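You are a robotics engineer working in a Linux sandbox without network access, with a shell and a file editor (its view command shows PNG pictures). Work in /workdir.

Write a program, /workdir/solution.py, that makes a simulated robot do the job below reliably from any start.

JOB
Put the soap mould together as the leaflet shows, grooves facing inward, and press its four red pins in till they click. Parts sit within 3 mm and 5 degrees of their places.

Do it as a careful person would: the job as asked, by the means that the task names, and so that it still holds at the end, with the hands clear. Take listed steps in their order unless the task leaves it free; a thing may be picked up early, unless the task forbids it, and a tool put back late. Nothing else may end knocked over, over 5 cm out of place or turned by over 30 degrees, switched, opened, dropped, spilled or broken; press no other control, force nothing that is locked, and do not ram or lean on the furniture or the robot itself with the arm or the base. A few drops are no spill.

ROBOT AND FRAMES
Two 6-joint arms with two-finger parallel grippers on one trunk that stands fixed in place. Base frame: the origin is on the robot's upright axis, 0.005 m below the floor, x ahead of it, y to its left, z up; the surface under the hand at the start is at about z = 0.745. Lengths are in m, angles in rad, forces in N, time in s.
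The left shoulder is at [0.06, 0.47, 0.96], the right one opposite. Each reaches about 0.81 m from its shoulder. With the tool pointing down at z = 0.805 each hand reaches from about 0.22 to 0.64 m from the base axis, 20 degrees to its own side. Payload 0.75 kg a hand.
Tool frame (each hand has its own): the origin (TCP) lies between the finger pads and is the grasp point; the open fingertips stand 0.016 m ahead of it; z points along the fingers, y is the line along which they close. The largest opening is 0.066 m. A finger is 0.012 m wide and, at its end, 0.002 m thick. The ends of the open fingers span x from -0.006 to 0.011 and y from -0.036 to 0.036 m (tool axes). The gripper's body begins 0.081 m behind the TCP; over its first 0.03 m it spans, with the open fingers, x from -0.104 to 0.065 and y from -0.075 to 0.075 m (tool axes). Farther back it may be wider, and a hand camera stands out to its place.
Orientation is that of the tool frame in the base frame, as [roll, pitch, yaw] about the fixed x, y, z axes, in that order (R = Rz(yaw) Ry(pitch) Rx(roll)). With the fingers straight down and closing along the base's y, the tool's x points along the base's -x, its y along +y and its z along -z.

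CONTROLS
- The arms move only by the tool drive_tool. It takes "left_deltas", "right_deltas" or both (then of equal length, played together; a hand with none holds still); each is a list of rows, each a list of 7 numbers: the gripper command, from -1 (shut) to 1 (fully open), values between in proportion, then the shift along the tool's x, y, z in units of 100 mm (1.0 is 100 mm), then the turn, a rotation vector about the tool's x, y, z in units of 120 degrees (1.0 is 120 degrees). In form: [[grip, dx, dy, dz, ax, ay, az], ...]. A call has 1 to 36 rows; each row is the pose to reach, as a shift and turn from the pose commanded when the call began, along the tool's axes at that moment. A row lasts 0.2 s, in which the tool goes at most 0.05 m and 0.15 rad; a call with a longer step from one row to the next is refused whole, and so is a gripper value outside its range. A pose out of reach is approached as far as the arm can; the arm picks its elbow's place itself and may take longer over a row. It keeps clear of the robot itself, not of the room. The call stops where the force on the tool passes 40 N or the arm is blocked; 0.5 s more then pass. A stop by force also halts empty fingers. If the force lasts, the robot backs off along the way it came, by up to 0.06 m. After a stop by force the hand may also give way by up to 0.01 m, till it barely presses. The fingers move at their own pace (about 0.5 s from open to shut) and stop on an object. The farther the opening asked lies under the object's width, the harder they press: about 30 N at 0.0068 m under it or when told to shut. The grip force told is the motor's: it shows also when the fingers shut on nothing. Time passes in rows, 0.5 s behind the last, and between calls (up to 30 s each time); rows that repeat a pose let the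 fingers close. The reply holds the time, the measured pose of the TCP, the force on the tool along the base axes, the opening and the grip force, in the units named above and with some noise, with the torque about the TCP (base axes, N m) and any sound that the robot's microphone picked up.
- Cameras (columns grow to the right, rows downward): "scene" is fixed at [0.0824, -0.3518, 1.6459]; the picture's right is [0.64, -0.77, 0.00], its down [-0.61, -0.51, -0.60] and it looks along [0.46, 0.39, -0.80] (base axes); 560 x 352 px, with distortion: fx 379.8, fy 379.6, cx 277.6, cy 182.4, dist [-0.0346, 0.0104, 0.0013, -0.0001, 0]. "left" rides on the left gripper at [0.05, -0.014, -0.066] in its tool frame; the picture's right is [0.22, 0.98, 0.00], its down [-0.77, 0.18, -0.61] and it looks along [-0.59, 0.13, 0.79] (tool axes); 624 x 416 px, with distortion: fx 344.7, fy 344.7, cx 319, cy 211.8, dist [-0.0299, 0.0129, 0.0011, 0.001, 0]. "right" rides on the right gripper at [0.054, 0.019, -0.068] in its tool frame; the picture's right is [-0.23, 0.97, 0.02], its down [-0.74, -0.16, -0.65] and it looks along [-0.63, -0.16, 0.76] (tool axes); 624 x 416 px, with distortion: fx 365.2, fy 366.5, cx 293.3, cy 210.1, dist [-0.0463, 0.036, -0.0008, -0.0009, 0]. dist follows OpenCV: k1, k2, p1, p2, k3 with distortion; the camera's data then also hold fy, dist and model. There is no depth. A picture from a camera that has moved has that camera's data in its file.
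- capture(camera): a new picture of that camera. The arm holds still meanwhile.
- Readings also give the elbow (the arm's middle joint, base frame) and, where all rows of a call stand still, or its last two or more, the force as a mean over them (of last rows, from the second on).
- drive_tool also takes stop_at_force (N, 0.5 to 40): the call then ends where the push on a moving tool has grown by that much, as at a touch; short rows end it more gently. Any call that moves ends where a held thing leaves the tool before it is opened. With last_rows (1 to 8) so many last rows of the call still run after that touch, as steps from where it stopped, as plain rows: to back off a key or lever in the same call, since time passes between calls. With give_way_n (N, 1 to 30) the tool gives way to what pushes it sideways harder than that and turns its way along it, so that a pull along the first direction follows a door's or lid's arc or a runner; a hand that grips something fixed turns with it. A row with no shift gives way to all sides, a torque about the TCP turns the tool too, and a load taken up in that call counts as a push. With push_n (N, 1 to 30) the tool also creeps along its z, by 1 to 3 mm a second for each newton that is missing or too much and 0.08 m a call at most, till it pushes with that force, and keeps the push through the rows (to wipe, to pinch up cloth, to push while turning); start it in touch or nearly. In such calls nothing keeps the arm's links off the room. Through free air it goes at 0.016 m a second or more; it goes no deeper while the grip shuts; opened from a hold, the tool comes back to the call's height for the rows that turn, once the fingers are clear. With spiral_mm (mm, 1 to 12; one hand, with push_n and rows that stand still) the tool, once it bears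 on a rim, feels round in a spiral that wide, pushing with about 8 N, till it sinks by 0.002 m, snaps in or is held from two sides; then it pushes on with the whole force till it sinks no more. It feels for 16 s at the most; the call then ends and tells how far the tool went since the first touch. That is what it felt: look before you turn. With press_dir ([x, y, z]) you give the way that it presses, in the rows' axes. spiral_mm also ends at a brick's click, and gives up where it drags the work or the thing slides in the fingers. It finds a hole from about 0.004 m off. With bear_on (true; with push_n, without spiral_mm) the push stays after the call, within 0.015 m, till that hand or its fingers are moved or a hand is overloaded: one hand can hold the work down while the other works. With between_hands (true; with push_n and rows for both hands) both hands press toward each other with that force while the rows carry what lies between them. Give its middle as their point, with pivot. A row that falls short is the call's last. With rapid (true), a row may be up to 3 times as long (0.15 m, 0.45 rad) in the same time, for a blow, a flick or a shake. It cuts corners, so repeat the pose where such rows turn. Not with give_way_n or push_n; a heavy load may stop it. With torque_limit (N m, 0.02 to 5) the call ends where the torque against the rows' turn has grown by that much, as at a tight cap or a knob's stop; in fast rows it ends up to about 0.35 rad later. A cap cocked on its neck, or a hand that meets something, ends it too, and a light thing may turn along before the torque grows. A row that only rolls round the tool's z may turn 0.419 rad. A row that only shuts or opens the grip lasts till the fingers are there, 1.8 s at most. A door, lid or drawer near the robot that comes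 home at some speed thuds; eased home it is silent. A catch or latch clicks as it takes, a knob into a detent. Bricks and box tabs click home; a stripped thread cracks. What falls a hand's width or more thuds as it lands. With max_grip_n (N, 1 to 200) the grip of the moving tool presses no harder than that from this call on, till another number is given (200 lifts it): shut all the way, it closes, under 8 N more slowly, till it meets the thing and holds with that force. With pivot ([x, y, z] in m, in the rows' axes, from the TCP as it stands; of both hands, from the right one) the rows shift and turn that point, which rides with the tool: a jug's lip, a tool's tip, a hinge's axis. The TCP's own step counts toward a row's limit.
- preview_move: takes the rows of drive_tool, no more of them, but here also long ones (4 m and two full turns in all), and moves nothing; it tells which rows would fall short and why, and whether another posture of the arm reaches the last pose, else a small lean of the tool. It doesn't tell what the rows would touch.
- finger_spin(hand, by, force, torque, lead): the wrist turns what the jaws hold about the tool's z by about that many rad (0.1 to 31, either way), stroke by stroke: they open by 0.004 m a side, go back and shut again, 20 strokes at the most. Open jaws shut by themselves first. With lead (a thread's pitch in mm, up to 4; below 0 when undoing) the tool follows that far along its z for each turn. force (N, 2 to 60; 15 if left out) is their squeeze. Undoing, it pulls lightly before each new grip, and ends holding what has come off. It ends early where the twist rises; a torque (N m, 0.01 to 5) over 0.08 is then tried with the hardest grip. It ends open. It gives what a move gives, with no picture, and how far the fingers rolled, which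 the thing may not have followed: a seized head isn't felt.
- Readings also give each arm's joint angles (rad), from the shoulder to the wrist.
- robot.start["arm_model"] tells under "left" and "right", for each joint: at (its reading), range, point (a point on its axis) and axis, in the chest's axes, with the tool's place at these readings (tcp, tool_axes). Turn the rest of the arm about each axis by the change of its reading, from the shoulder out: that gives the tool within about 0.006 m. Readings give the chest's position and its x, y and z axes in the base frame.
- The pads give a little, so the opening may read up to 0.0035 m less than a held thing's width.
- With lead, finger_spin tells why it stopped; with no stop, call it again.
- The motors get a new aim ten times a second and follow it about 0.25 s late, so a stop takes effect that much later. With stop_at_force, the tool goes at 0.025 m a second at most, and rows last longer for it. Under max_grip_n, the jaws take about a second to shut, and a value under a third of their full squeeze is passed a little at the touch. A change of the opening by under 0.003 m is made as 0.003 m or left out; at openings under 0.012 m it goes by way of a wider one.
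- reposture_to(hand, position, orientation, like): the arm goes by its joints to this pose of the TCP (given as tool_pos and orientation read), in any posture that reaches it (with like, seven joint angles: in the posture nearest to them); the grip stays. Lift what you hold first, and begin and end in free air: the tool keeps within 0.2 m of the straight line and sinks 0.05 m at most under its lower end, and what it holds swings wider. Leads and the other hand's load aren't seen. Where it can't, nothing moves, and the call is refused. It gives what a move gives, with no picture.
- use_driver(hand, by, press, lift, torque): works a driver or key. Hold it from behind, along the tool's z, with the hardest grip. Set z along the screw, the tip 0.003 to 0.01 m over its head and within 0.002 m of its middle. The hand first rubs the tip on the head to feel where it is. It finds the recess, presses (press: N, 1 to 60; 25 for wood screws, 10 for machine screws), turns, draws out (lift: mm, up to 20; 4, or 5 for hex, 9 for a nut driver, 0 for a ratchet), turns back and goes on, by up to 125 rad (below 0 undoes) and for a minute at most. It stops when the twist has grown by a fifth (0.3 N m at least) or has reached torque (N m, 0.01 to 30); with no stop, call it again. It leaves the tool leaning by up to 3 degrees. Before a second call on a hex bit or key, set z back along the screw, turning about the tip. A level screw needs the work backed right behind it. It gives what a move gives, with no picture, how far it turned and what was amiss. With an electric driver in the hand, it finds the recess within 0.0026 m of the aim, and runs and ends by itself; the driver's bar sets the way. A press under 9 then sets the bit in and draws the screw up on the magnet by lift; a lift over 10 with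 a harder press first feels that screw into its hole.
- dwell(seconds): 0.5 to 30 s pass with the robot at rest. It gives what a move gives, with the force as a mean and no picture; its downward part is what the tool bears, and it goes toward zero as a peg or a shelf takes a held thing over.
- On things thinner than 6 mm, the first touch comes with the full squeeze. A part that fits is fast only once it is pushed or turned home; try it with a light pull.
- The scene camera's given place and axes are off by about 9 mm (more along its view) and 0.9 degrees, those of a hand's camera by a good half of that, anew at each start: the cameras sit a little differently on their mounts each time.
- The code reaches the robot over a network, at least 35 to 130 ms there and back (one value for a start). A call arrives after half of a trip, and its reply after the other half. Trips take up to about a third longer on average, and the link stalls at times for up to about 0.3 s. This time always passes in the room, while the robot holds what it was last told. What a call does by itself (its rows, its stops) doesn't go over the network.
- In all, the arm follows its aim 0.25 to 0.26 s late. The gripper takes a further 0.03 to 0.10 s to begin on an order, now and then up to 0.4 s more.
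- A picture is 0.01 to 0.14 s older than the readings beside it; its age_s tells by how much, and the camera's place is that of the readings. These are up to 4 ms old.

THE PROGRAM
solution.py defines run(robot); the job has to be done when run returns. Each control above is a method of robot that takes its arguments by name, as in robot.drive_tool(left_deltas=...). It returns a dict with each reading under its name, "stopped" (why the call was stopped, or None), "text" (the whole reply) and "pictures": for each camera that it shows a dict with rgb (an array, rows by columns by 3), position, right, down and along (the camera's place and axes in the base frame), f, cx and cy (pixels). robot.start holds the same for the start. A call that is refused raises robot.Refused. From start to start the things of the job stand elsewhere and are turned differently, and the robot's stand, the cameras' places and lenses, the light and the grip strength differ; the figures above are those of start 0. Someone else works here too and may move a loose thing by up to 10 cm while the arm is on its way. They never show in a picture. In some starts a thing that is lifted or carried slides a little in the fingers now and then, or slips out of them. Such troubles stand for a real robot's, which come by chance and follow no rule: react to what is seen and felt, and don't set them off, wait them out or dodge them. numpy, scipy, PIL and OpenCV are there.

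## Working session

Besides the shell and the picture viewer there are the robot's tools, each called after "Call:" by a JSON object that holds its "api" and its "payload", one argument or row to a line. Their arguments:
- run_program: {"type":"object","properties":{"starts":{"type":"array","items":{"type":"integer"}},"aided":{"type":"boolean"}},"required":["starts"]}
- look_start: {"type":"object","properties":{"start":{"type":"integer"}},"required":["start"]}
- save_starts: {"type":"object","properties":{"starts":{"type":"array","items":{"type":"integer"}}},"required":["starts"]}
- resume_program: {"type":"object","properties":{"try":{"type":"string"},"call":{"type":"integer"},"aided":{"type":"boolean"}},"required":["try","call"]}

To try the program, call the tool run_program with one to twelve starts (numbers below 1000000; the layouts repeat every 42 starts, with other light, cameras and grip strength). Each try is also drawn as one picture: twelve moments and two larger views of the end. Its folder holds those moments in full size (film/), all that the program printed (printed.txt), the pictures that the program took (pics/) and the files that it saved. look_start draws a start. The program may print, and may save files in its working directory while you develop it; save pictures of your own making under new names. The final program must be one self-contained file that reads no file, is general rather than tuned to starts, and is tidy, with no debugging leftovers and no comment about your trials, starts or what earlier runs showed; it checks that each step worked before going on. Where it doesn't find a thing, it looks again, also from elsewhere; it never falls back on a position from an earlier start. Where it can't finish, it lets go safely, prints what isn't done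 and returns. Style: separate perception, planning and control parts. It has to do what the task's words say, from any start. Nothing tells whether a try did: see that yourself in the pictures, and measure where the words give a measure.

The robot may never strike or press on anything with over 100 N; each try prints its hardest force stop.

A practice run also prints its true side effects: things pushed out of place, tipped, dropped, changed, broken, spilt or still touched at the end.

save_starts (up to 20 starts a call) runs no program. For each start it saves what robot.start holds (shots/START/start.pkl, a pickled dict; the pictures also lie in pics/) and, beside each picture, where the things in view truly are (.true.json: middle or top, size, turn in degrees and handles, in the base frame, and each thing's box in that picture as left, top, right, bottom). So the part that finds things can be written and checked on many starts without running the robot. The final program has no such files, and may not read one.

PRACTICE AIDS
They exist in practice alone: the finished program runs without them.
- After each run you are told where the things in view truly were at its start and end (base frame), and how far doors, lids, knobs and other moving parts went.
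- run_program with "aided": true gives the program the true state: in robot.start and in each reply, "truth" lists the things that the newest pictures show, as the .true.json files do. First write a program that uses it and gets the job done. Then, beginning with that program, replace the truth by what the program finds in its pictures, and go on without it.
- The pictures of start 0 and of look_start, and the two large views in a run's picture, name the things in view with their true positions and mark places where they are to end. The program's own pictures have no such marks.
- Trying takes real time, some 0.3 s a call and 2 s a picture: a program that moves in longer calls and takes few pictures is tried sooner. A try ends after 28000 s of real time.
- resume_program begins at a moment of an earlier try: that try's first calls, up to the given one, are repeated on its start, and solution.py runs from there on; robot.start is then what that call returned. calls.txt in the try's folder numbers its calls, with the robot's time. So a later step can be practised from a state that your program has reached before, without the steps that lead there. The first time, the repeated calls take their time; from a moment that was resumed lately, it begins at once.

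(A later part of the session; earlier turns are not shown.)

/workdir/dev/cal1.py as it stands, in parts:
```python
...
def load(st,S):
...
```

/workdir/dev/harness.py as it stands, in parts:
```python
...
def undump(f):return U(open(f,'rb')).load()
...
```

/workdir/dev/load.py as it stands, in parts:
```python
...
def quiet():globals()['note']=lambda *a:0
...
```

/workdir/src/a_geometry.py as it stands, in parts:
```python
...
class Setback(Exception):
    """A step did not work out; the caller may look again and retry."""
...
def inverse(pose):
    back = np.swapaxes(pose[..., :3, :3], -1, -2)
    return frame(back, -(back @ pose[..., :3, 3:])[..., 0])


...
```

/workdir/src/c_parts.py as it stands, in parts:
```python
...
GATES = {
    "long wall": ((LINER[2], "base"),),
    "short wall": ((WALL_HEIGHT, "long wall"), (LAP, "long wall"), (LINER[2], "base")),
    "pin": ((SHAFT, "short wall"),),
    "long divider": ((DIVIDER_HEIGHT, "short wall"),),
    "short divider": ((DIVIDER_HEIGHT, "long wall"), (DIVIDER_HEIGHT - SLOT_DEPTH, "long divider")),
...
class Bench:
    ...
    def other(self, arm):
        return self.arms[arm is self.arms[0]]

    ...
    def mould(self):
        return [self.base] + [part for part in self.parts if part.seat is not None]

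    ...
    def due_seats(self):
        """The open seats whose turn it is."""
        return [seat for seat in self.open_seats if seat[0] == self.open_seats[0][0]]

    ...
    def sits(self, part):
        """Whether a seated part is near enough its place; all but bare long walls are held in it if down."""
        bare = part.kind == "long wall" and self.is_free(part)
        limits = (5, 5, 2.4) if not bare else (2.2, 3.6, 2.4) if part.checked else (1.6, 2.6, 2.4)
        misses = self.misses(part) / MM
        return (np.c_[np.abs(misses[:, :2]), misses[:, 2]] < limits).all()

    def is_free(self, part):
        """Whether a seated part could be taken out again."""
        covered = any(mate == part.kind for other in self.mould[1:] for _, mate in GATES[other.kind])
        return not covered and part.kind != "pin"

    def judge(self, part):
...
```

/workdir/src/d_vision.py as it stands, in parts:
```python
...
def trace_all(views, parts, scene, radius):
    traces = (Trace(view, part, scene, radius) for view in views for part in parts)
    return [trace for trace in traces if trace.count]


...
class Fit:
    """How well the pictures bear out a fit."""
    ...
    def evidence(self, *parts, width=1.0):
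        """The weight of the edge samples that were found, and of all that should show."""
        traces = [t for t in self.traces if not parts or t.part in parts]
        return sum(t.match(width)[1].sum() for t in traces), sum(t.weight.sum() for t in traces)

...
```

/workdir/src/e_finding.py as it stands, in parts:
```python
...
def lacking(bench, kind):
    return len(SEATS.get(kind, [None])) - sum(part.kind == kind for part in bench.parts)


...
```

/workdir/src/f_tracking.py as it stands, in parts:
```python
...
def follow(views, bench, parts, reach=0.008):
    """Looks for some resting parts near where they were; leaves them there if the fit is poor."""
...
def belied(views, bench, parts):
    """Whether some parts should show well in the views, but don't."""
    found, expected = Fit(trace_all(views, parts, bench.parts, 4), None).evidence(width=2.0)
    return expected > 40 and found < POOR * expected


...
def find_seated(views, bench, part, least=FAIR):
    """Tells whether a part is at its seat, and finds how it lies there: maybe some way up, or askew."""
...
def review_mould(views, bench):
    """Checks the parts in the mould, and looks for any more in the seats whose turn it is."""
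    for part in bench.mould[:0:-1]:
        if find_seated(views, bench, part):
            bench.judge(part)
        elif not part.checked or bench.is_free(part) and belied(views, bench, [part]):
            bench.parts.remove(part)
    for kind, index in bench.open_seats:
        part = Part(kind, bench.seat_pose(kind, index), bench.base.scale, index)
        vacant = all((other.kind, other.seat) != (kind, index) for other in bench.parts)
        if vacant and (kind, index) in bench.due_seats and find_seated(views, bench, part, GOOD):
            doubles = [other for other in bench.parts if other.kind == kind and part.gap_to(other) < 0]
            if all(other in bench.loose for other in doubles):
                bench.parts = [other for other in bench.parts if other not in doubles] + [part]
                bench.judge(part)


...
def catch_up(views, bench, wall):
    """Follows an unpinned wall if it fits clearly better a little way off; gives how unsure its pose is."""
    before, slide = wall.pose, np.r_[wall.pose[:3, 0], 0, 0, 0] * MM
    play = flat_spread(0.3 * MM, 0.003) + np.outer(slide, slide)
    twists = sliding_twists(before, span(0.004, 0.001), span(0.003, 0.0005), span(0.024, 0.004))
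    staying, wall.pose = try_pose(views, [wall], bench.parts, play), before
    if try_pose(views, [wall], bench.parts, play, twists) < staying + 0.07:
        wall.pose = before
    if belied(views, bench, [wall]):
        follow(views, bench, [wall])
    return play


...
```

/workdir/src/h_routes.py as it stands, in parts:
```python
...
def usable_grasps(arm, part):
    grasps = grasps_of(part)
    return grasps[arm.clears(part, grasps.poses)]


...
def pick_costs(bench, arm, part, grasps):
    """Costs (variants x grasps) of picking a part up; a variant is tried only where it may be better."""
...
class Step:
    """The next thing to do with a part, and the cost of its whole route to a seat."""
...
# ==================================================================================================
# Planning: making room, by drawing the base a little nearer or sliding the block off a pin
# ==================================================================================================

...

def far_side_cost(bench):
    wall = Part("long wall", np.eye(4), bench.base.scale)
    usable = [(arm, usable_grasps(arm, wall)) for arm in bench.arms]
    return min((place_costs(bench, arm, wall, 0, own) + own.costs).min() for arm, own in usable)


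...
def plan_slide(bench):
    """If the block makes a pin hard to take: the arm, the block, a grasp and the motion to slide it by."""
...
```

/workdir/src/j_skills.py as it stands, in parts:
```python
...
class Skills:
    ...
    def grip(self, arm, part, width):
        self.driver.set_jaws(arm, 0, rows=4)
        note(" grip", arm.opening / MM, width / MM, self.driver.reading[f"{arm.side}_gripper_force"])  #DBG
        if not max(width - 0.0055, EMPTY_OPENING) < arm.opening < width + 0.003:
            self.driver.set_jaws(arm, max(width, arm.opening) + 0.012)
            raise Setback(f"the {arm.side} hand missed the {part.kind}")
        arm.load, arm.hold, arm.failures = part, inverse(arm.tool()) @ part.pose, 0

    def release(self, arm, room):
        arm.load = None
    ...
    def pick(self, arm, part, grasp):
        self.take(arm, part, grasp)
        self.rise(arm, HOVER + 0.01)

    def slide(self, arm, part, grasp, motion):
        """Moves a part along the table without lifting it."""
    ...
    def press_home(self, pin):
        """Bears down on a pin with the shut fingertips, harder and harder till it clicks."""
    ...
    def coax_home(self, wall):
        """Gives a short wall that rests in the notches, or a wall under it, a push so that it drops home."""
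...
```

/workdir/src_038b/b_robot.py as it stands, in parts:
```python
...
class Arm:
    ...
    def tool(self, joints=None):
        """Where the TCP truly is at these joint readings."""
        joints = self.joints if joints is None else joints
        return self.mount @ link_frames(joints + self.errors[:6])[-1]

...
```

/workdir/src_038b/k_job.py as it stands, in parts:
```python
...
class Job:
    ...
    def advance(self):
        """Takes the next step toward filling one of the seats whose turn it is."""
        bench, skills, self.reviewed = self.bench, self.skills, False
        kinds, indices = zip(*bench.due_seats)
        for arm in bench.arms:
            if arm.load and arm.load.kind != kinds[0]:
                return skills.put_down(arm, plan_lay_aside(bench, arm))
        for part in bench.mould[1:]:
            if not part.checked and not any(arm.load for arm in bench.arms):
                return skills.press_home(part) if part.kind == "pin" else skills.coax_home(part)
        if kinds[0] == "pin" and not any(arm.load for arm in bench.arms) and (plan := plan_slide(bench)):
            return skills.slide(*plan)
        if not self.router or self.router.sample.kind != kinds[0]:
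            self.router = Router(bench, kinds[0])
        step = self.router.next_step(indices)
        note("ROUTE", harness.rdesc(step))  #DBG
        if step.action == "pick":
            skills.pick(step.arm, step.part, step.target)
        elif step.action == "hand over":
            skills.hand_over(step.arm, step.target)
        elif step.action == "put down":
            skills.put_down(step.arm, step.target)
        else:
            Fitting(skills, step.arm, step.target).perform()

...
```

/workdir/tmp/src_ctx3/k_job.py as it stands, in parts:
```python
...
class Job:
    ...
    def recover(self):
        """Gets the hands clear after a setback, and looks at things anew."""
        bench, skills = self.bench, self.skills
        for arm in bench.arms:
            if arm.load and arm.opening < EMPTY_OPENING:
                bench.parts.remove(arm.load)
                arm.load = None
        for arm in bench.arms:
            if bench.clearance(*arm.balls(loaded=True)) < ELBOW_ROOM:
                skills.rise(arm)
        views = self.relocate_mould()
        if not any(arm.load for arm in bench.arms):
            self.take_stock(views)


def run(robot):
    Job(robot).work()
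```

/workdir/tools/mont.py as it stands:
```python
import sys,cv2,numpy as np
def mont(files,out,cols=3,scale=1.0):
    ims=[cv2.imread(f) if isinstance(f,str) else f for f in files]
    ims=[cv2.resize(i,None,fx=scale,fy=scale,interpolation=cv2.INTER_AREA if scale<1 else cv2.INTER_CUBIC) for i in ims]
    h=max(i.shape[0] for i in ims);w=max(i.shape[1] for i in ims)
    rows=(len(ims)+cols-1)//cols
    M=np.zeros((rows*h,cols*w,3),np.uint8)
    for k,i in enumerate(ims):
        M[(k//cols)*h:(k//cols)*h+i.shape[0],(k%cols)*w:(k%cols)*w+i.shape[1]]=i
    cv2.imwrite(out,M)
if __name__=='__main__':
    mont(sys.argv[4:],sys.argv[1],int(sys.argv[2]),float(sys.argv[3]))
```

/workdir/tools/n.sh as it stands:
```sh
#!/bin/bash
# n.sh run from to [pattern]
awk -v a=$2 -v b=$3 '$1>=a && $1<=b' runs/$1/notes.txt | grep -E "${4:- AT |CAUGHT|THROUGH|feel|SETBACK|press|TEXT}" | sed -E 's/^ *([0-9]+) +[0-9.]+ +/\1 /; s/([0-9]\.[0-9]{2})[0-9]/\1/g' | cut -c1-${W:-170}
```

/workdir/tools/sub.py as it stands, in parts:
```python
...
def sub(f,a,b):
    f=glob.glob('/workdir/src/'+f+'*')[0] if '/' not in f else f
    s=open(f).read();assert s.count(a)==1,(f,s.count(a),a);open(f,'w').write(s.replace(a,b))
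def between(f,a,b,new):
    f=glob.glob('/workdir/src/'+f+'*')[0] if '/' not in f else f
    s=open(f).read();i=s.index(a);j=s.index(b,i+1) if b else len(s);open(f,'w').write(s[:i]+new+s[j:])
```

```bash
cd /workdir; export OPENBLAS_NUM_THREADS=1; cat > tmp/s2.py <<'E'
exec(open('/workdir/dev/load.py').read())
quiet()
for f in sorted(glob.glob('runs/03[69]_*/k_*_review.pkl')):
    views,bench=undump(f)
    out=[]
    for p in bench.mould[1:]:
        found,expected=Fit(trace_all(views,[p],bench.parts,4),None).evidence(width=2.0)
        out.append(f"{p.kind[0]}{p.kind.split()[-1][0]}{found/max(expected,1):.2f}/{expected:.0f}")
    print(f[5:18],' '.join(out),flush=True)
for d in sorted(glob.glob('runs/03[3-9]_*')):
    s=[]
    for f in sorted(glob.glob(d+'/ck_*_step*.pkl')):
        try:j=undump(f)
        except Exception as e:continue
        b=j.bench
        if not b.base or not b.open_seats:continue
        k=b.due_seats[0][0]
        for p in b.strays:
            if p.kind!=k:s.append((f.split('ck_')[1][:4],p.kind,round(p.quality,2)))
    if s:print(d,s[:6],flush=True)
E
time python tmp/s2.py
```

```text
036_start20/k lw0.64/471 sw0.71/358 sw0.73/223 lw0.69/498 sd0.68/327 ld0.72/291 ld0.73/286 sd0.59/339 sd0.56/349 sd0.62/338 pp0.73/188 pp0.66/94 pp0.71/94 pp0.00/0
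036_start21/k sw0.69/266 lw0.68/462 lw0.73/452 sw0.70/372 ld0.76/295 sd0.57/341 sd0.63/318 sd0.55/347 ld0.72/301 sd0.63/343 pp0.73/28 pp0.77/149 pp0.76/99 pp0.65/99
036_start22/k sw0.71/295 sw0.62/361 lw0.68/448 lw0.71/526 ld0.70/217 sd0.54/318 ld0.70/260 sd0.55/313 sd0.63/259 sd0.57/269 pp0.74/138 pp0.78/130 pp0.73/114 pp0.83/48
036_start23/k lw0.72/519 lw0.73/366 sw0.70/343 sw0.73/322 ld0.78/320 sd0.67/342 ld0.79/280 sd0.64/351 sd0.63/327 sd0.62/289 pp0.60/34 pp0.73/126 pp0.77/108 pp0.75/145
036_start24/k lw0.74/443 sw0.72/237 sw0.74/343 lw0.66/514 pp0.79/95 pp0.71/102 pp0.70/114 ld0.71/286 ld0.75/285 sd0.62/338 sd0.61/354 sd0.59/351 sd0.61/357 pp0.82/48
036_start25/k lw0.76/435 lw0.66/417 sw0.64/121 sw0.71/403 pp0.66/47 pp0.61/21 pp0.63/95 ld0.76/205 sd0.62/323 sd0.57/260 sd0.60/314 ld0.76/280 pp0.64/182 sd0.58/313
036_start26/k lw0.74/480 lw0.68/468 sw0.68/265 sw0.68/261 pp0.74/95 sd0.55/340 sd0.60/328 ld0.75/307 sd0.62/311 sd0.57/349 ld0.78/241 pp0.60/99 pp0.80/190 pp0.75/71
036_start27/k lw0.58/450 sw0.73/310 sw0.75/279 lw0.76/445 ld0.80/276 ld0.78/260 sd0.57/329 sd0.64/347 sd0.61/351 sd0.63/342 pp0.63/64 pp0.77/97 pp0.76/145 pp0.72/88
036_start28/k lw0.74/474 sw0.77/225 lw0.64/554 ld0.74/293 ld0.74/309 sd0.71/345 sd0.68/354 sd0.61/299 sd0.61/332 pp0.73/49 pp0.63/173 pp0.77/96 pp0.70/143 sw0.73/408
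036_start29/k lw0.71/511 sw0.64/324 sw0.68/363 lw0.68/439 ld0.74/295 ld0.70/275 sd0.55/334 sd0.54/320 sd0.62/284 sd0.60/292 pp0.77/189 pp0.73/75 pp0.73/143 pp0.68/106
036_start30/k sw0.67/256 sw0.62/362 lw0.71/488 lw0.63/442 sd0.50/297 sd0.53/354 sd0.51/344 ld0.74/305 ld0.73/264 sd0.48/336 pp0.71/193 pp0.64/94 pp0.62/157 pp0.55/47
036_start31/k lw0.70/501 sw0.70/308 lw0.67/570 sw0.67/267 pp0.78/124 pp0.70/134 pp0.77/144 pp0.67/115 ld0.72/316 sd0.61/342 sd0.59/351 sd0.60/333 sd0.57/357 ld0.72/265
039_start146/ lw0.64/536 sw0.78/376 sw0.74/222 lw0.68/522 ld0.70/268 ld0.71/301 sd0.61/346 sd0.59/335 sd0.65/336 sd0.56/339 pp0.63/113 pp0.71/107 pp0.64/134 pp0.76/137
039_start152/ sw0.69/239 lw0.68/527 sw0.67/289 lw0.73/501 pp0.78/108 pp0.81/143 pp0.74/140 pp0.53/49 ld0.72/287 ld0.74/245 sd0.59/356 sd0.57/332 sd0.58/308 sd0.52/353
039_start154/ sw0.62/331 lw0.17/443 lw0.65/473 sw0.53/203 ld0.74/277 ld0.73/256 sd0.57/360 sd0.51/349 sd0.55/318 sd0.57/363 pp0.59/101 pp0.00/0 pp0.63/82 pp0.67/166
039_start156/ sw0.77/300 sw0.67/381 lw0.73/529 lw0.70/435 sd0.59/354 sd0.58/334 ld0.77/307 sd0.54/323 sd0.61/347 ld0.79/282 pp0.76/46 pp0.61/45 pp0.68/149 pp0.77/194
039_start157/ sw0.71/258 lw0.65/538 sw0.70/299 lw0.62/484 ld0.75/286 sd0.65/309 ld0.73/260 sd0.61/348 sd0.61/327 sd0.57/354 pp0.69/153 pp0.69/95 pp0.80/47 pp0.79/104
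039_start170/ sw0.71/190 lw0.65/491 sw0.69/339 lw0.71/420 sd0.60/353 sd0.60/353 ld0.72/272 sd0.70/343 sd0.71/334 ld0.73/284 pp0.79/141 pp0.00/0 pp0.82/47 pp0.76/89
039_start173/ sw0.65/265 lw0.66/490 sw0.72/376 lw0.72/414 ld0.74/298 pp0.69/141 pp0.81/123 pp0.75/84 pp0.74/87 ld0.72/299 sd0.59/323 sd0.58/356 sd0.61/352 sd0.54/350
039_start176/ sw0.66/385 sw0.72/335 lw0.73/587 lw0.69/507 ld0.77/304 sd0.62/371 sd0.71/362 sd0.69/362 sd0.63/370 ld0.76/314 pp0.69/156 pp0.68/60 pp0.74/148 pp0.73/146
039_start179/ lw0.69/471 sw0.69/323 lw0.71/507 sw0.77/315 sd0.65/283 ld0.80/294 ld0.75/253 sd0.62/363 sd0.61/364 sd0.63/355 pp0.77/141 pp0.63/107 pp0.77/117 pp0.76/49
039_start182/ lw0.71/561 sw0.68/269 lw0.67/457 sw0.71/322 ld0.78/326 sd0.72/342 sd0.69/357 sd0.64/306 sd0.68/350 ld0.77/290 pp0.76/137 pp0.68/72 pp0.74/94 pp0.76/146
039_start185/ lw0.69/530 sw0.74/208 lw0.72/424 sw0.71/333 ld0.67/274 sd0.62/321 sd0.56/316 ld0.71/270 sd0.53/344 sd0.64/257 pp0.71/90 pp0.73/79 pp0.74/104 pp0.65/144
runs/038_start150 [('0724', 'long divider', np.float64(0.51)), ('0787', 'long divider', np.float64(0.34))]
real	0m21.110s
user	0m4.604s
sys	0m2.007s
```

```bash
cd /workdir; for f in runs/03[3-9]_*/notes.txt; do awk -v f=$f '/ follow (long|short) wall 1 /{ if ($7+0>=0.3) pend[n++]=$0; next } /  mould \[/{ for(i=0;i<n;i++){ split(pend[i],a," "); if (a[1]==$1) print f, substr(pend[i],1,90), substr($0,13,150)}; n=0; next } {n=0}' $f; done | sed -E 's/runs.//; s/.notes.txt//; s/ +/ /g' | head -20; sed -n '/^def lacking/,/^def /p' src/e_*; sed -n '/^def find_stock/,$p' src/e_*
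```

```text
036_start28 336 563.1 follow long wall 1 0.670 [1.4 9.3 -0.0 0.1 -0.8 -7.8] mould [0.2 0.1 0.6] [-0.4 0.0 -0.4 0.1] [0.9 -0.1 0.7 -2.5] [-7.4 0.1 -7.4 -2.3]
036_start30 301 459.1 follow long wall 1 0.538 [1.6 0.1 0.2 -1.5 0.0 -1.9] mould [-0.0 0.0 2.1] [-0.5 -0.1 -0.5 -0.4] [-0.4 -1.3 -0.4 -1.6] [0.5 1.4 0.5 0.9]
036_start31 361 544.0 follow long wall 1 0.683 [1.1 -1.6 -0.0 -0.4 -0.3 11.9] mould [0.1 0.1 0.9] [-0.8 -0.5 -0.8 0.0] [0.9 3.5 0.8 -1.6] [-1.0 -0.6 -1.0 0.5] [0.1 0.3 0.1 -2.0]
def lacking(bench, kind):
    return len(SEATS.get(kind, [None])) - sum(part.kind == kind for part in bench.parts)


def has_room(guess, other):
def find_stock(views, bench):
    """Finds all the loose things anew."""
    bench.parts = [part for part in bench.parts if part not in bench.loose]
    review_mould(views, bench)
    find_bars(views, bench, ("long wall", "short wall"), 0)
    find_bars(views, bench, ("long divider", "short divider"), HOLDER_FLOOR * MM)
    bench.parts += place_holder(views, bench)
    adopt(bench, guess_bars(views, bench, "block", rolls=(0, np.pi / 2, -np.pi / 2)), 0.35)
    adopt(bench, guess_pins(views, bench), 0.3)
```

```bash
cd /workdir; cp -r src src_039; cat > tmp/e.py <<'E'
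exec(open('tools/sub.py').read())
sub('c_','''    def is_free(self, part):
        """Whether a seated part could be taken out again."""
        covered = any(mate == part.kind for other in self.mould[1:] for _, mate in GATES[other.kind])
        return not covered and part.kind != "pin"
''','''    def covers(self, kind):
        """The seated parts that lock those of a kind in, or out."""
        return [part for part in self.mould[1:] if any(mate == kind for _, mate in GATES[part.kind])]

    def is_free(self, part):
        """Whether a seated part could be taken out again."""
        return not self.covers(part.kind) and part.kind != "pin"
''')
sub('f_','''        elif not part.checked or bench.is_free(part) and belied(views, bench, [part]):
''','''        elif not part.checked or belied(views, bench, [part]):
''')
sub('f_','''    if belied(views, bench, [wall]):
        follow(views, bench, [wall])
''','''    if belied(views, bench, [wall]):
        if not follow(views, bench, [wall]) or bench.is_free(wall) and not bench.sits(wall):
            raise Setback(f"a {wall.kind} has left its place")
''')
sub('h_','''# Planning: making room, by drawing the base a little nearer or sliding the block off a pin
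''','''# Planning: making room, by clearing the base, drawing it nearer or sliding the block off a pin
''')
sub('h_','''def far_side_cost(bench):
''','''def plan_clearing(bench, kind):
    """If other parts bar the seats of a kind: the arm, the one to take away first, and the grasp."""
    barring, steps = bench.covers(kind), []
    barring += [part for part in bench.strays if (kind, part.kind) == ("long wall", "short wall")]
    if not barring:
        return None
    if kind == "long wall" and not bench.covers("short wall") and not lacking(bench, kind):
        for part, arm in itertools.product(barring, bench.arms):
            grasps = usable_grasps(arm, part)
            costs = pick_costs(bench, arm, part, grasps).min(0) + grasps.costs
            steps.append(Step(costs.min(), grasps[costs.argmin()], "pick", arm, part))
    step = min(steps, key=lambda step: step.cost, default=None)
    if not step or not np.isfinite(step.cost):
        raise Setback(f"a {kind} is missing from under other parts")
    return step.arm, step.part, step.target


def far_side_cost(bench):
''')
sub('j_','''        arm.load, arm.hold, arm.failures = part, inverse(arm.tool()) @ part.pose, 0
''','''        arm.load, arm.hold, arm.failures = part, inverse(arm.tool()) @ part.pose, 0
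        part.seat, part.checked = None, False
''')
between('k_','''        for part in bench.mould[1:]:
            if not part.checked and not any''','''        if not self.router or''','''        if not any(arm.load for arm in bench.arms):
            if plan := plan_clearing(bench, kinds[0]):
                return skills.pick(*plan)
            for part in bench.mould[1:]:
                if not part.checked:
                    return skills.press_home(part) if part.kind == "pin" else skills.coax_home(part)
            if kinds[0] == "pin" and (plan := plan_slide(bench)):
                return skills.slide(*plan)
''')
E
python tmp/e.py; sed -n '/def advance/,/def work/p' src/k_*; cat tools/sub.py; cat dev/harness.py
```

```text
    def advance(self):
        """Takes the next step toward filling one of the seats whose turn it is."""
        bench, skills, self.reviewed = self.bench, self.skills, False
        kinds, indices = zip(*bench.due_seats)
        for arm in bench.arms:
            if arm.load and arm.load.kind != kinds[0]:
                return skills.put_down(arm, plan_lay_aside(bench, arm))
        if not any(arm.load for arm in bench.arms):
            if plan := plan_clearing(bench, kinds[0]):
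                return skills.pick(*plan)
            for part in bench.mould[1:]:
                if not part.checked:
                    return skills.press_home(part) if part.kind == "pin" else skills.coax_home(part)
            if kinds[0] == "pin" and (plan := plan_slide(bench)):
                return skills.slide(*plan)
        if not self.router or self.router.sample.kind != kinds[0]:
            self.router = Router(bench, kinds[0])
        step = self.router.next_step(indices)
        note("ROUTE", harness.rdesc(step))  #DBG
        if step.action == "pick":
            skills.pick(step.arm, step.part, step.target)
        elif step.action == "hand over":
            skills.hand_over(step.arm, step.target)
        elif step.action == "put down":
            skills.put_down(step.arm, step.target)
        else:
            Fitting(skills, step.arm, step.target).perform()

    def work(self):
import glob
def sub(f,a,b):
    f=glob.glob('/workdir/src/'+f+'*')[0] if '/' not in f else f
    s=open(f).read();assert s.count(a)==1,(f,s.count(a),a);open(f,'w').write(s.replace(a,b))
def between(f,a,b,new):
    f=glob.glob('/workdir/src/'+f+'*')[0] if '/' not in f else f
    s=open(f).read();i=s.index(a);j=s.index(b,i+1) if b else len(s);open(f,'w').write(s[:i]+new+s[j:])
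import numpy as np,cv2,pickle,os,sys,time,json,glob,traceback,io
G=None;LOG=None;STATE={'call':0,'time':0,'truth':None}
def fmt(x):
    if isinstance(x,(float,np.floating)):return f'{x:.3f}'
    if isinstance(x,np.ndarray):return '['+' '.join(f'{v:.1f}' for v in x.ravel())+']'
    return str(x)
def note(*a):
    s=f"{STATE['call']:4d} {STATE['time']:6.1f} "+' '.join(fmt(x) for x in a)
    if LOG:LOG.write(s+'\n');LOG.flush()
    else:print(s)
def draw(view,parts,scene=None,zoom=1,mask=False):
    im=cv2.resize(view.rgb[:,:,::-1],None,fx=zoom,fy=zoom,interpolation=cv2.INTER_CUBIC).copy()
    for t in G['trace_all']([view],parts,scene or parts,3):
        w=t.match(1.)[1]
        for p,a,b in zip(t.origin,w,t.weight):
            if b>0:cv2.circle(im,(int((p[0]+.5)*zoom*16-8),int((p[1]+.5)*zoom*16-8)),14,(0,255,0) if a>.3*b else(255,0,255),-1,16,4)
    if mask:cv2.drawContours(im,[c*zoom for c in cv2.findContours(view.hidden,cv2.RETR_LIST,1)[0]],-1,(0,255,255))
    return im
class P(pickle.Pickler):
    def persistent_id(s,o):
        if isinstance(o,Recorder):return 'robot'
        if isinstance(o,type) and o.__module__==G['__name__'] and G.get(o.__name__) is o:return o.__name__
class U(pickle.Unpickler):
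    def persistent_load(s,n):return STATE.get('robot') if n=='robot' else G[n]
def dump(o,f):
    with open(f,'wb') as h:P(h).dump(o)
def undump(f):return U(open(f,'rb')).load()
def checkpoint(job,name):
    if LOG:note('CHECKPOINT',name);dump(job,f"ck_{STATE['call']:04d}_{name.replace(' ','_')}.pkl")
def keep(name,*o):
    if LOG:dump(o,f"k_{STATE['call']:04d}_{name.replace(' ','_')}.pkl")
class Recorder:
    def __init__(s,robot):s.robot=robot;s.start=robot.start;s.Refused=robot.Refused;s.f=open('rec.pkl','wb');s.put('start',{},robot.start)
    def put(s,n,kw,r):
        r=dict(r);r['pictures']={c:{k:v for k,v in p.items() if k!='rgb'} for c,p in r.get('pictures',{}).items()}
        pickle.dump((STATE['call'],n,kw,r),s.f);s.f.flush()
    def __getattr__(s,n):
        def call(**kw):
            try:r=getattr(s.robot,n)(**kw)
            except Exception as e:note('REFUSED',e);raise
            STATE['call']+=1;STATE['time']=r.get('time',STATE['time']);STATE['truth']=r.get('truth');s.put(n,kw,r)
            if n!='capture':
                ex=[l for l in r['text'].split('\n') if not l.startswith(('time','left_','right_','chest')) and 'joints allow' not in l and 'so far' not in l]
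                if ex or r['stopped']:note('TEXT',r['stopped'],ex)
            return r
        return call
STOP=99
def main(robot,g,run,resume=None,action=None,stop=99):
    global G,LOG,STOP
    STOP=int(stop)
    G=g;LOG=open('notes.txt','w');t=time.process_time();t0=time.time()
    if resume:STATE['call']=int(os.path.basename(resume).split('_')[1])
    R=STATE['robot']=Recorder(robot)
    try:
        if resume:
            note('RESUME',resume);job=undump(resume)
            if action:exec(compile(open(action).read(),action,'exec'),G);G['act'](job)
            else:job.work()
        elif action:exec(compile(open(action).read(),action,'exec'),G);G['act'](G['Job'](R))
        else:run(R)
    except Exception:note('CRASH',traceback.format_exc());print(traceback.format_exc()[-600:])
    finally:note('END cpu',time.process_time()-t,'real',time.time()-t0)
def records(d):
    f=open(d+'/rec.pkl','rb');out=[]
    try:
        while 1:out.append(pickle.load(f))
    except EOFError:return out
def gdesc(part,g):
    P=g.poses;tip=P[:3,3]+.016*P[:3,2]
    if part.kind=='pin':return f"h{tip[2]*1e3:.0f} a{np.degrees(np.arccos(-P[2,2])):.0f}{'u' if P[2,0]>0 else 'd'}"
    return f"x{tip[0]*1e3:.0f} z{tip[2]*1e3:.0f} t{np.degrees(np.arctan2(-P[0,2],-P[2,2])):.0f}{'u' if P[2,0]>0 else 'd'}"+(' flat' if abs(P[2,1])>.5 else '')
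def rdesc(s):return f"{s.cost:.1f} {s.part.kind} {s.action} {s.arm.side[0].upper()} "+(str(s.target) if s.action=='fit' else fmt(s.target[:3,3]*1e3) if s.action=='put down' else gdesc(s.part,s.target))+(' at '+fmt(s.part.middle[:2]*1e3) if s.action=='pick' else '')
```

```bash
cd /workdir; export OPENBLAS_NUM_THREADS=1; cat > tmp/s2.py <<'E'
exec(open('/workdir/dev/load.py').read())
quiet();n=0
for f in sorted(glob.glob('runs/03[3-9]_*/k_*_stock.pkl')+glob.glob('runs/03[3-9]_*/k_*_review.pkl')):
    try:views,bench=undump(f)
    except Exception as e:continue
    out=[]
    for name,vs in (('2',views[:2]),('all',views)):
      for p in bench.mould[1:]:
        if bench.is_free(p) or not p.checked:continue
        found,expected=Fit(trace_all(vs,[p],bench.parts,4),None).evidence(width=2.0);n+=1
        if expected>30 and found<.42*expected:out.append(f"{name}:{p.kind}{p.seat} {found/max(expected,1):.2f}/{expected:.0f} {find_seated(vs,bench,p)}")
    if out:print(f[5:30],' | '.join(out),flush=True)
print(n)
E
time python tmp/s2.py 2>&1 | cut -c1-250
```

```text
039_start154/k_0406_stock 2:long wall0 0.07/323 False | all:long wall0 0.14/972 False
039_start154/k_1217_revie 2:long wall0 0.20/214 False | all:long wall0 0.17/443 False
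1122
real	0m10.777s
user	0m9.360s
sys	0m0.432s
```

```bash
cd /workdir; python tools/build.py 'resume=runs/039_start154/ck_0303*' stop=4
```

```text
{'resume': '/workdir/runs/039_start154/ck_0303_step2.pkl', 'stop': '4'}
3250 lines
```

Call:
{"api": "resume_program", "payload": {
  "try": "039_start154",
  "call": 303,
  "aided": true
}}

```text
start 154: the program ran to its end; ended at 884 s after 292 calls; force stops 0; side effects: none; picture: runs/040_start154/film.png
truly, at the start (base frame, m): long mould wall middle [0.53, 0.185, 0.753], turned -4.0 degrees; short mould wall middle [0.484, 0.291, 0.753], turned -8.0 degrees; long mould wall middle [0.475, 0.229, 0.753], turned -6.0 degrees; short mould wall middle [0.537, 0.385, 0.753], turned 174.0 degrees; long divider middle [0.481, -0.219, 0.759], turned -161.0 degrees; long divider middle [0.49, -0.245, 0.759], turned -161.0 degrees; short divider middle [0.5, -0.272, 0.759], turned -161.0 degrees; short divider middle [0.509, -0.298, 0.759], turned -161.0 degrees; short divider middle [0.518, -0.324, 0.759], turned -161.0 degrees; short divider middle [0.528, -0.351, 0.759], turned -161.0 degrees; locking pin middle [0.251, -0.134, 0.739], turned -75.0 degrees; locking pin middle [0.338, -0.247, 0.739], turned 176.0 degrees; locking pin middle [0.309, 0.158, 0.739], turned -113.0 degrees; locking pin middle [0.233, -0.201, 0.739], turned -71.0 degrees; pin block middle [0.274, -0.005, 0.748], turned -96.0 degrees; mould base middle [0.438, -0.021, 0.743], turned -96.0 degrees
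truly, at the end (base frame, m): long mould wall middle [0.358, -0.013, 0.77], turned -96.0 degrees; short mould wall middle [0.449, 0.089, 0.77], turned 174.0 degrees; long mould wall middle [0.518, -0.03, 0.77], turned 84.0 degrees; short mould wall middle [0.427, -0.132, 0.77], turned -6.0 degrees; long divider middle [0.481, -0.219, 0.759], turned -161.0 degrees; long divider middle [0.49, -0.245, 0.759], turned -161.0 degrees; short divider middle [0.5, -0.272, 0.759], turned -161.0 degrees; short divider middle [0.509, -0.298, 0.759], turned -161.0 degrees; short divider middle [0.518, -0.324, 0.759], turned -161.0 degrees; short divider middle [0.528, -0.351, 0.759], turned -161.0 degrees; locking pin middle [0.251, -0.134, 0.739], turned -75.0 degrees; locking pin middle [0.338, -0.247, 0.739], turned 176.0 degrees; locking pin middle [0.309, 0.158, 0.739], turned -113.0 degrees; locking pin middle [0.233, -0.201, 0.739], turned -71.0 degrees; mould base middle [0.438, -0.022, 0.743], turned -96.0 degrees; pin block middle [0.274, -0.005, 0.748], turned -96.0 degrees
Setback: a long wall has left its place.
Setback: there is no way to put in a long wall.
```

```bash
cd /workdir; W=150 tools/n.sh 040_start154 300 700 'ROUTE|SETBACK|PLACED|STOCK|CAUGHT|CRASH'; python tools/build.py 'resume=runs/039_start154/ck_0418*' stop=4
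```

```text
303 ROUTE 0.0 short wall fit L 1
308 SETBACK a long wall has left its place
312 PLACED long wall 1 True [0.1 -1.4 0.8 0.1 0.1 1.2 0.1 -0.8 1.0]
322 SETBACK there is no way to put in a long wall
352 PLACED long wall 1 True [0.3 -1.2 0.7 0.3 0.1 1.3 0.2 -0.9 1.0]
352 STOCK 18 []
352 ROUTE 3.9 long wall pick L x56 z20 t35u at [536.1 130.5]
363 ROUTE 1.8 long wall fit L 0
395 PLACED long wall 0 True [0.4 -0.5 0.4 0.4 0.1 0.3 0.4 -0.2 0.4]
395 ROUTE 0.8 short wall pick L x14 z20 t15u at [474.3 292.2]
405 ROUTE 0.0 short wall fit L 1
446 PLACED short wall 1 False [4.9 -1.4 20.8 4.9 -0.5 21.4 4.8 -0.8 21.1]
450 PLACED short wall 1 False [5.2 -2.0 20.5 5.2 -1.0 21.0 5.1 -1.4 20.8]
459 PLACED short wall 1 True [0.1 -1.6 0.4 0.1 -0.7 0.6 0.0 -1.6 0.5]
459 ROUTE 5.4 short wall pick L x28 z20 t27u at [461.3 479.4]
468 ROUTE 4.8 short wall hand over L x-14 z20 t-35d
480 ROUTE 0.2 short wall fit R 0
502 CAUGHT short wall 0 41.80 [0.0 1.0] [1.0 1.0]
533 CAUGHT short wall 0 41.80 [1.0 0.0] [1.0 0.0]
542 CAUGHT short wall 0 41.80 [1.0 0.0] [1.0 0.0]
583 PLACED short wall 0 False [-4.5 3.0 21.6 -4.5 0.2 20.5 -4.3 1.3 21.0]
587 PLACED short wall 0 False [-4.3 0.9 21.2 -4.3 -0.3 22.1 -4.5 0.5 21.6]
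595 PLACED short wall 0 True [-0.1 1.6 0.7 -0.1 0.6 2.1 -0.4 0.2 1.4]
{'resume': '/workdir/runs/039_start154/ck_0418_step3.pkl', 'stop': '4'}
3250 lines
```

Call:
{"api": "resume_program", "payload": {
  "try": "039_start154",
  "call": 418,
  "aided": true
}}

```text
start 154: the program ran to its end; ended at 1066 s after 262 calls; force stops 0; side effects: none; picture: runs/041_start154/film.png
truly, at the start (base frame, m): long mould wall middle [0.53, 0.185, 0.753], turned -4.0 degrees; short mould wall middle [0.484, 0.291, 0.753], turned -8.0 degrees; long mould wall middle [0.475, 0.229, 0.753], turned -6.0 degrees; short mould wall middle [0.537, 0.385, 0.753], turned 174.0 degrees; long divider middle [0.481, -0.219, 0.759], turned -161.0 degrees; long divider middle [0.49, -0.245, 0.759], turned -161.0 degrees; short divider middle [0.5, -0.272, 0.759], turned -161.0 degrees; short divider middle [0.509, -0.298, 0.759], turned -161.0 degrees; short divider middle [0.518, -0.324, 0.759], turned -161.0 degrees; short divider middle [0.528, -0.351, 0.759], turned -161.0 degrees; locking pin middle [0.251, -0.134, 0.739], turned -75.0 degrees; locking pin middle [0.338, -0.247, 0.739], turned 176.0 degrees; locking pin middle [0.309, 0.158, 0.739], turned -113.0 degrees; locking pin middle [0.233, -0.201, 0.739], turned -71.0 degrees; pin block middle [0.274, -0.005, 0.748], turned -96.0 degrees; mould base middle [0.438, -0.021, 0.743], turned -96.0 degrees
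truly, at the end (base frame, m): long mould wall middle [0.358, -0.014, 0.77], turned -96.0 degrees; short mould wall middle [0.449, 0.089, 0.77], turned 174.0 degrees; long mould wall middle [0.518, -0.03, 0.77], turned 84.0 degrees; short mould wall middle [0.427, -0.133, 0.77], turned -6.0 degrees; long divider middle [0.481, -0.219, 0.759], turned -161.0 degrees; long divider middle [0.49, -0.245, 0.759], turned -161.0 degrees; short divider middle [0.5, -0.272, 0.759], turned -161.0 degrees; short divider middle [0.509, -0.298, 0.759], turned -161.0 degrees; short divider middle [0.518, -0.324, 0.759], turned -161.0 degrees; short divider middle [0.528, -0.351, 0.759], turned -161.0 degrees; locking pin middle [0.251, -0.134, 0.739], turned -75.0 degrees; locking pin middle [0.338, -0.247, 0.739], turned 176.0 degrees; locking pin middle [0.309, 0.158, 0.739], turned -113.0 degrees; locking pin middle [0.233, -0.201, 0.739], turned -71.0 degrees; mould base middle [0.438, -0.022, 0.743], turned -96.0 degrees; pin block middle [0.274, -0.005, 0.748], turned -96.0 degrees
Setback: the left hand met something.
```

```bash
cd /workdir; W=150 tools/n.sh 041_start154 400 800 'ROUTE|SETBACK|PLACED|STOCK|CAUGHT|CRASH| grip'
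```

```text
418 ROUTE 6.8 short wall pick L x42 z20 t15u at [474.1 293.5]
424 SETBACK the left hand met something
455 PLACED long wall 1 True [0.3 -0.1 0.3 0.3 -0.7 0.8 0.2 -0.5 0.6]
455 PLACED short wall 1 True [-0.4 -0.8 0.7 -0.4 0.0 0.2 -0.2 -0.6 0.5]
455 STOCK 18 []
485 PLACED long wall 1 True [0.4 0.3 0.5 0.4 -0.8 0.9 0.4 -0.5 0.7]
485 PLACED short wall 1 True [-0.2 -0.1 0.8 -0.2 0.7 0.7 -0.2 -0.5 0.8]
485 STOCK 18 []
492 grip 14.10 14.86 32.10
504 ROUTE 4.1 long wall pick L x70 z20 t35u at [541.3 131.5]
512 grip 14.10 14.86 32.10
513 ROUTE 1.0 long wall fit L 0
545 PLACED long wall 0 True [0.1 0.0 0.3 0.1 -0.2 0.5 0.1 -0.1 0.4]
545 ROUTE 0.3 short wall pick L x0 z20 t-0d at [474.6 292.1]
552 grip 13.90 14.86 32.00
553 ROUTE 0.0 short wall fit L 1
587 PLACED short wall 1 False [5.2 -0.2 20.7 5.2 2.0 21.2 5.1 1.1 21.0]
591 PLACED short wall 1 False [5.0 -0.2 20.7 4.9 1.8 20.7 5.0 0.8 20.7]
599 PLACED short wall 1 True [-0.6 -1.0 0.4 -0.6 0.9 0.4 -0.6 0.2 0.4]
599 ROUTE 6.3 short wall pick L x28 z20 t41u at [460.0 480.0]
607 grip 14.10 14.86 32.00
608 ROUTE 5.8 short wall hand over L x-14 z27 t-27u
619 grip 13.90 14.86 31.90
621 ROUTE 0.1 short wall fit R 0
654 CAUGHT short wall 0 41.80 [1.0 0.0] [1.0 0.0]
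669 PLACED short wall 0 False [-3.6 -1.3 21.3 -3.6 -0.5 20.9 -3.5 -0.3 21.1]
673 PLACED short wall 0 False [-3.7 -1.4 20.7 -3.7 -0.4 21.2 -3.8 -0.9 21.0]
680 PLACED short wall 0 True [0.6 -0.3 0.3 0.6 -0.0 0.8 0.5 -1.2 0.6]
```

```bash
cd /workdir; python tools/build.py; df -h . | tail -1; cat tools/ov.sh
```

```text
{}
3250 lines
/dev/vda        252G   38G   44G  47% /
#!/bin/bash
# ov.sh RUN : one line per start
for r in runs/$1_*; do echo -n "${r#runs/}: "; grep -E "ROUTE|THROUGH|SETBACK|snap|CRASH|END|thud|force" $r/notes.txt | sed -E 's/^ *([0-9]+) +[0-9.]+ +/\1 /; s/^[0-9]+ THROUGH .* attempt (.*)/\1/; s/^([0-9]+) ROUTE ([0-9]+)\.. (.)[a-z]* ?(.)[a-z]* pick (.).*/|\1 \3\4\2\5/; s/^[0-9]+ ROUTE .* hand over.*/>/; s/^[0-9]+ ROUTE .* put down.*/_/; s/^[0-9]+ ROUTE .* fit . (.).*/#\1:/; s/^([0-9]+) SETBACK (the |there is )?(.*)/[\1 \3]/; s/^.*heard: snap.*/*/; s/^([0-9]+) .*thud.*/(\1 thud)/; s/^([0-9]+) TEXT.*force.*/(\1 F)/; s/cannot be made out in the/unseen/; s/long divider/ld/; s/short divider/sd/; s/ arm cannot reach that far/ reach/; s/END cpu ([0-9]+).* real ([0-9]+).*/END \1 \2/' | tr '\n' ' '; echo; done
```

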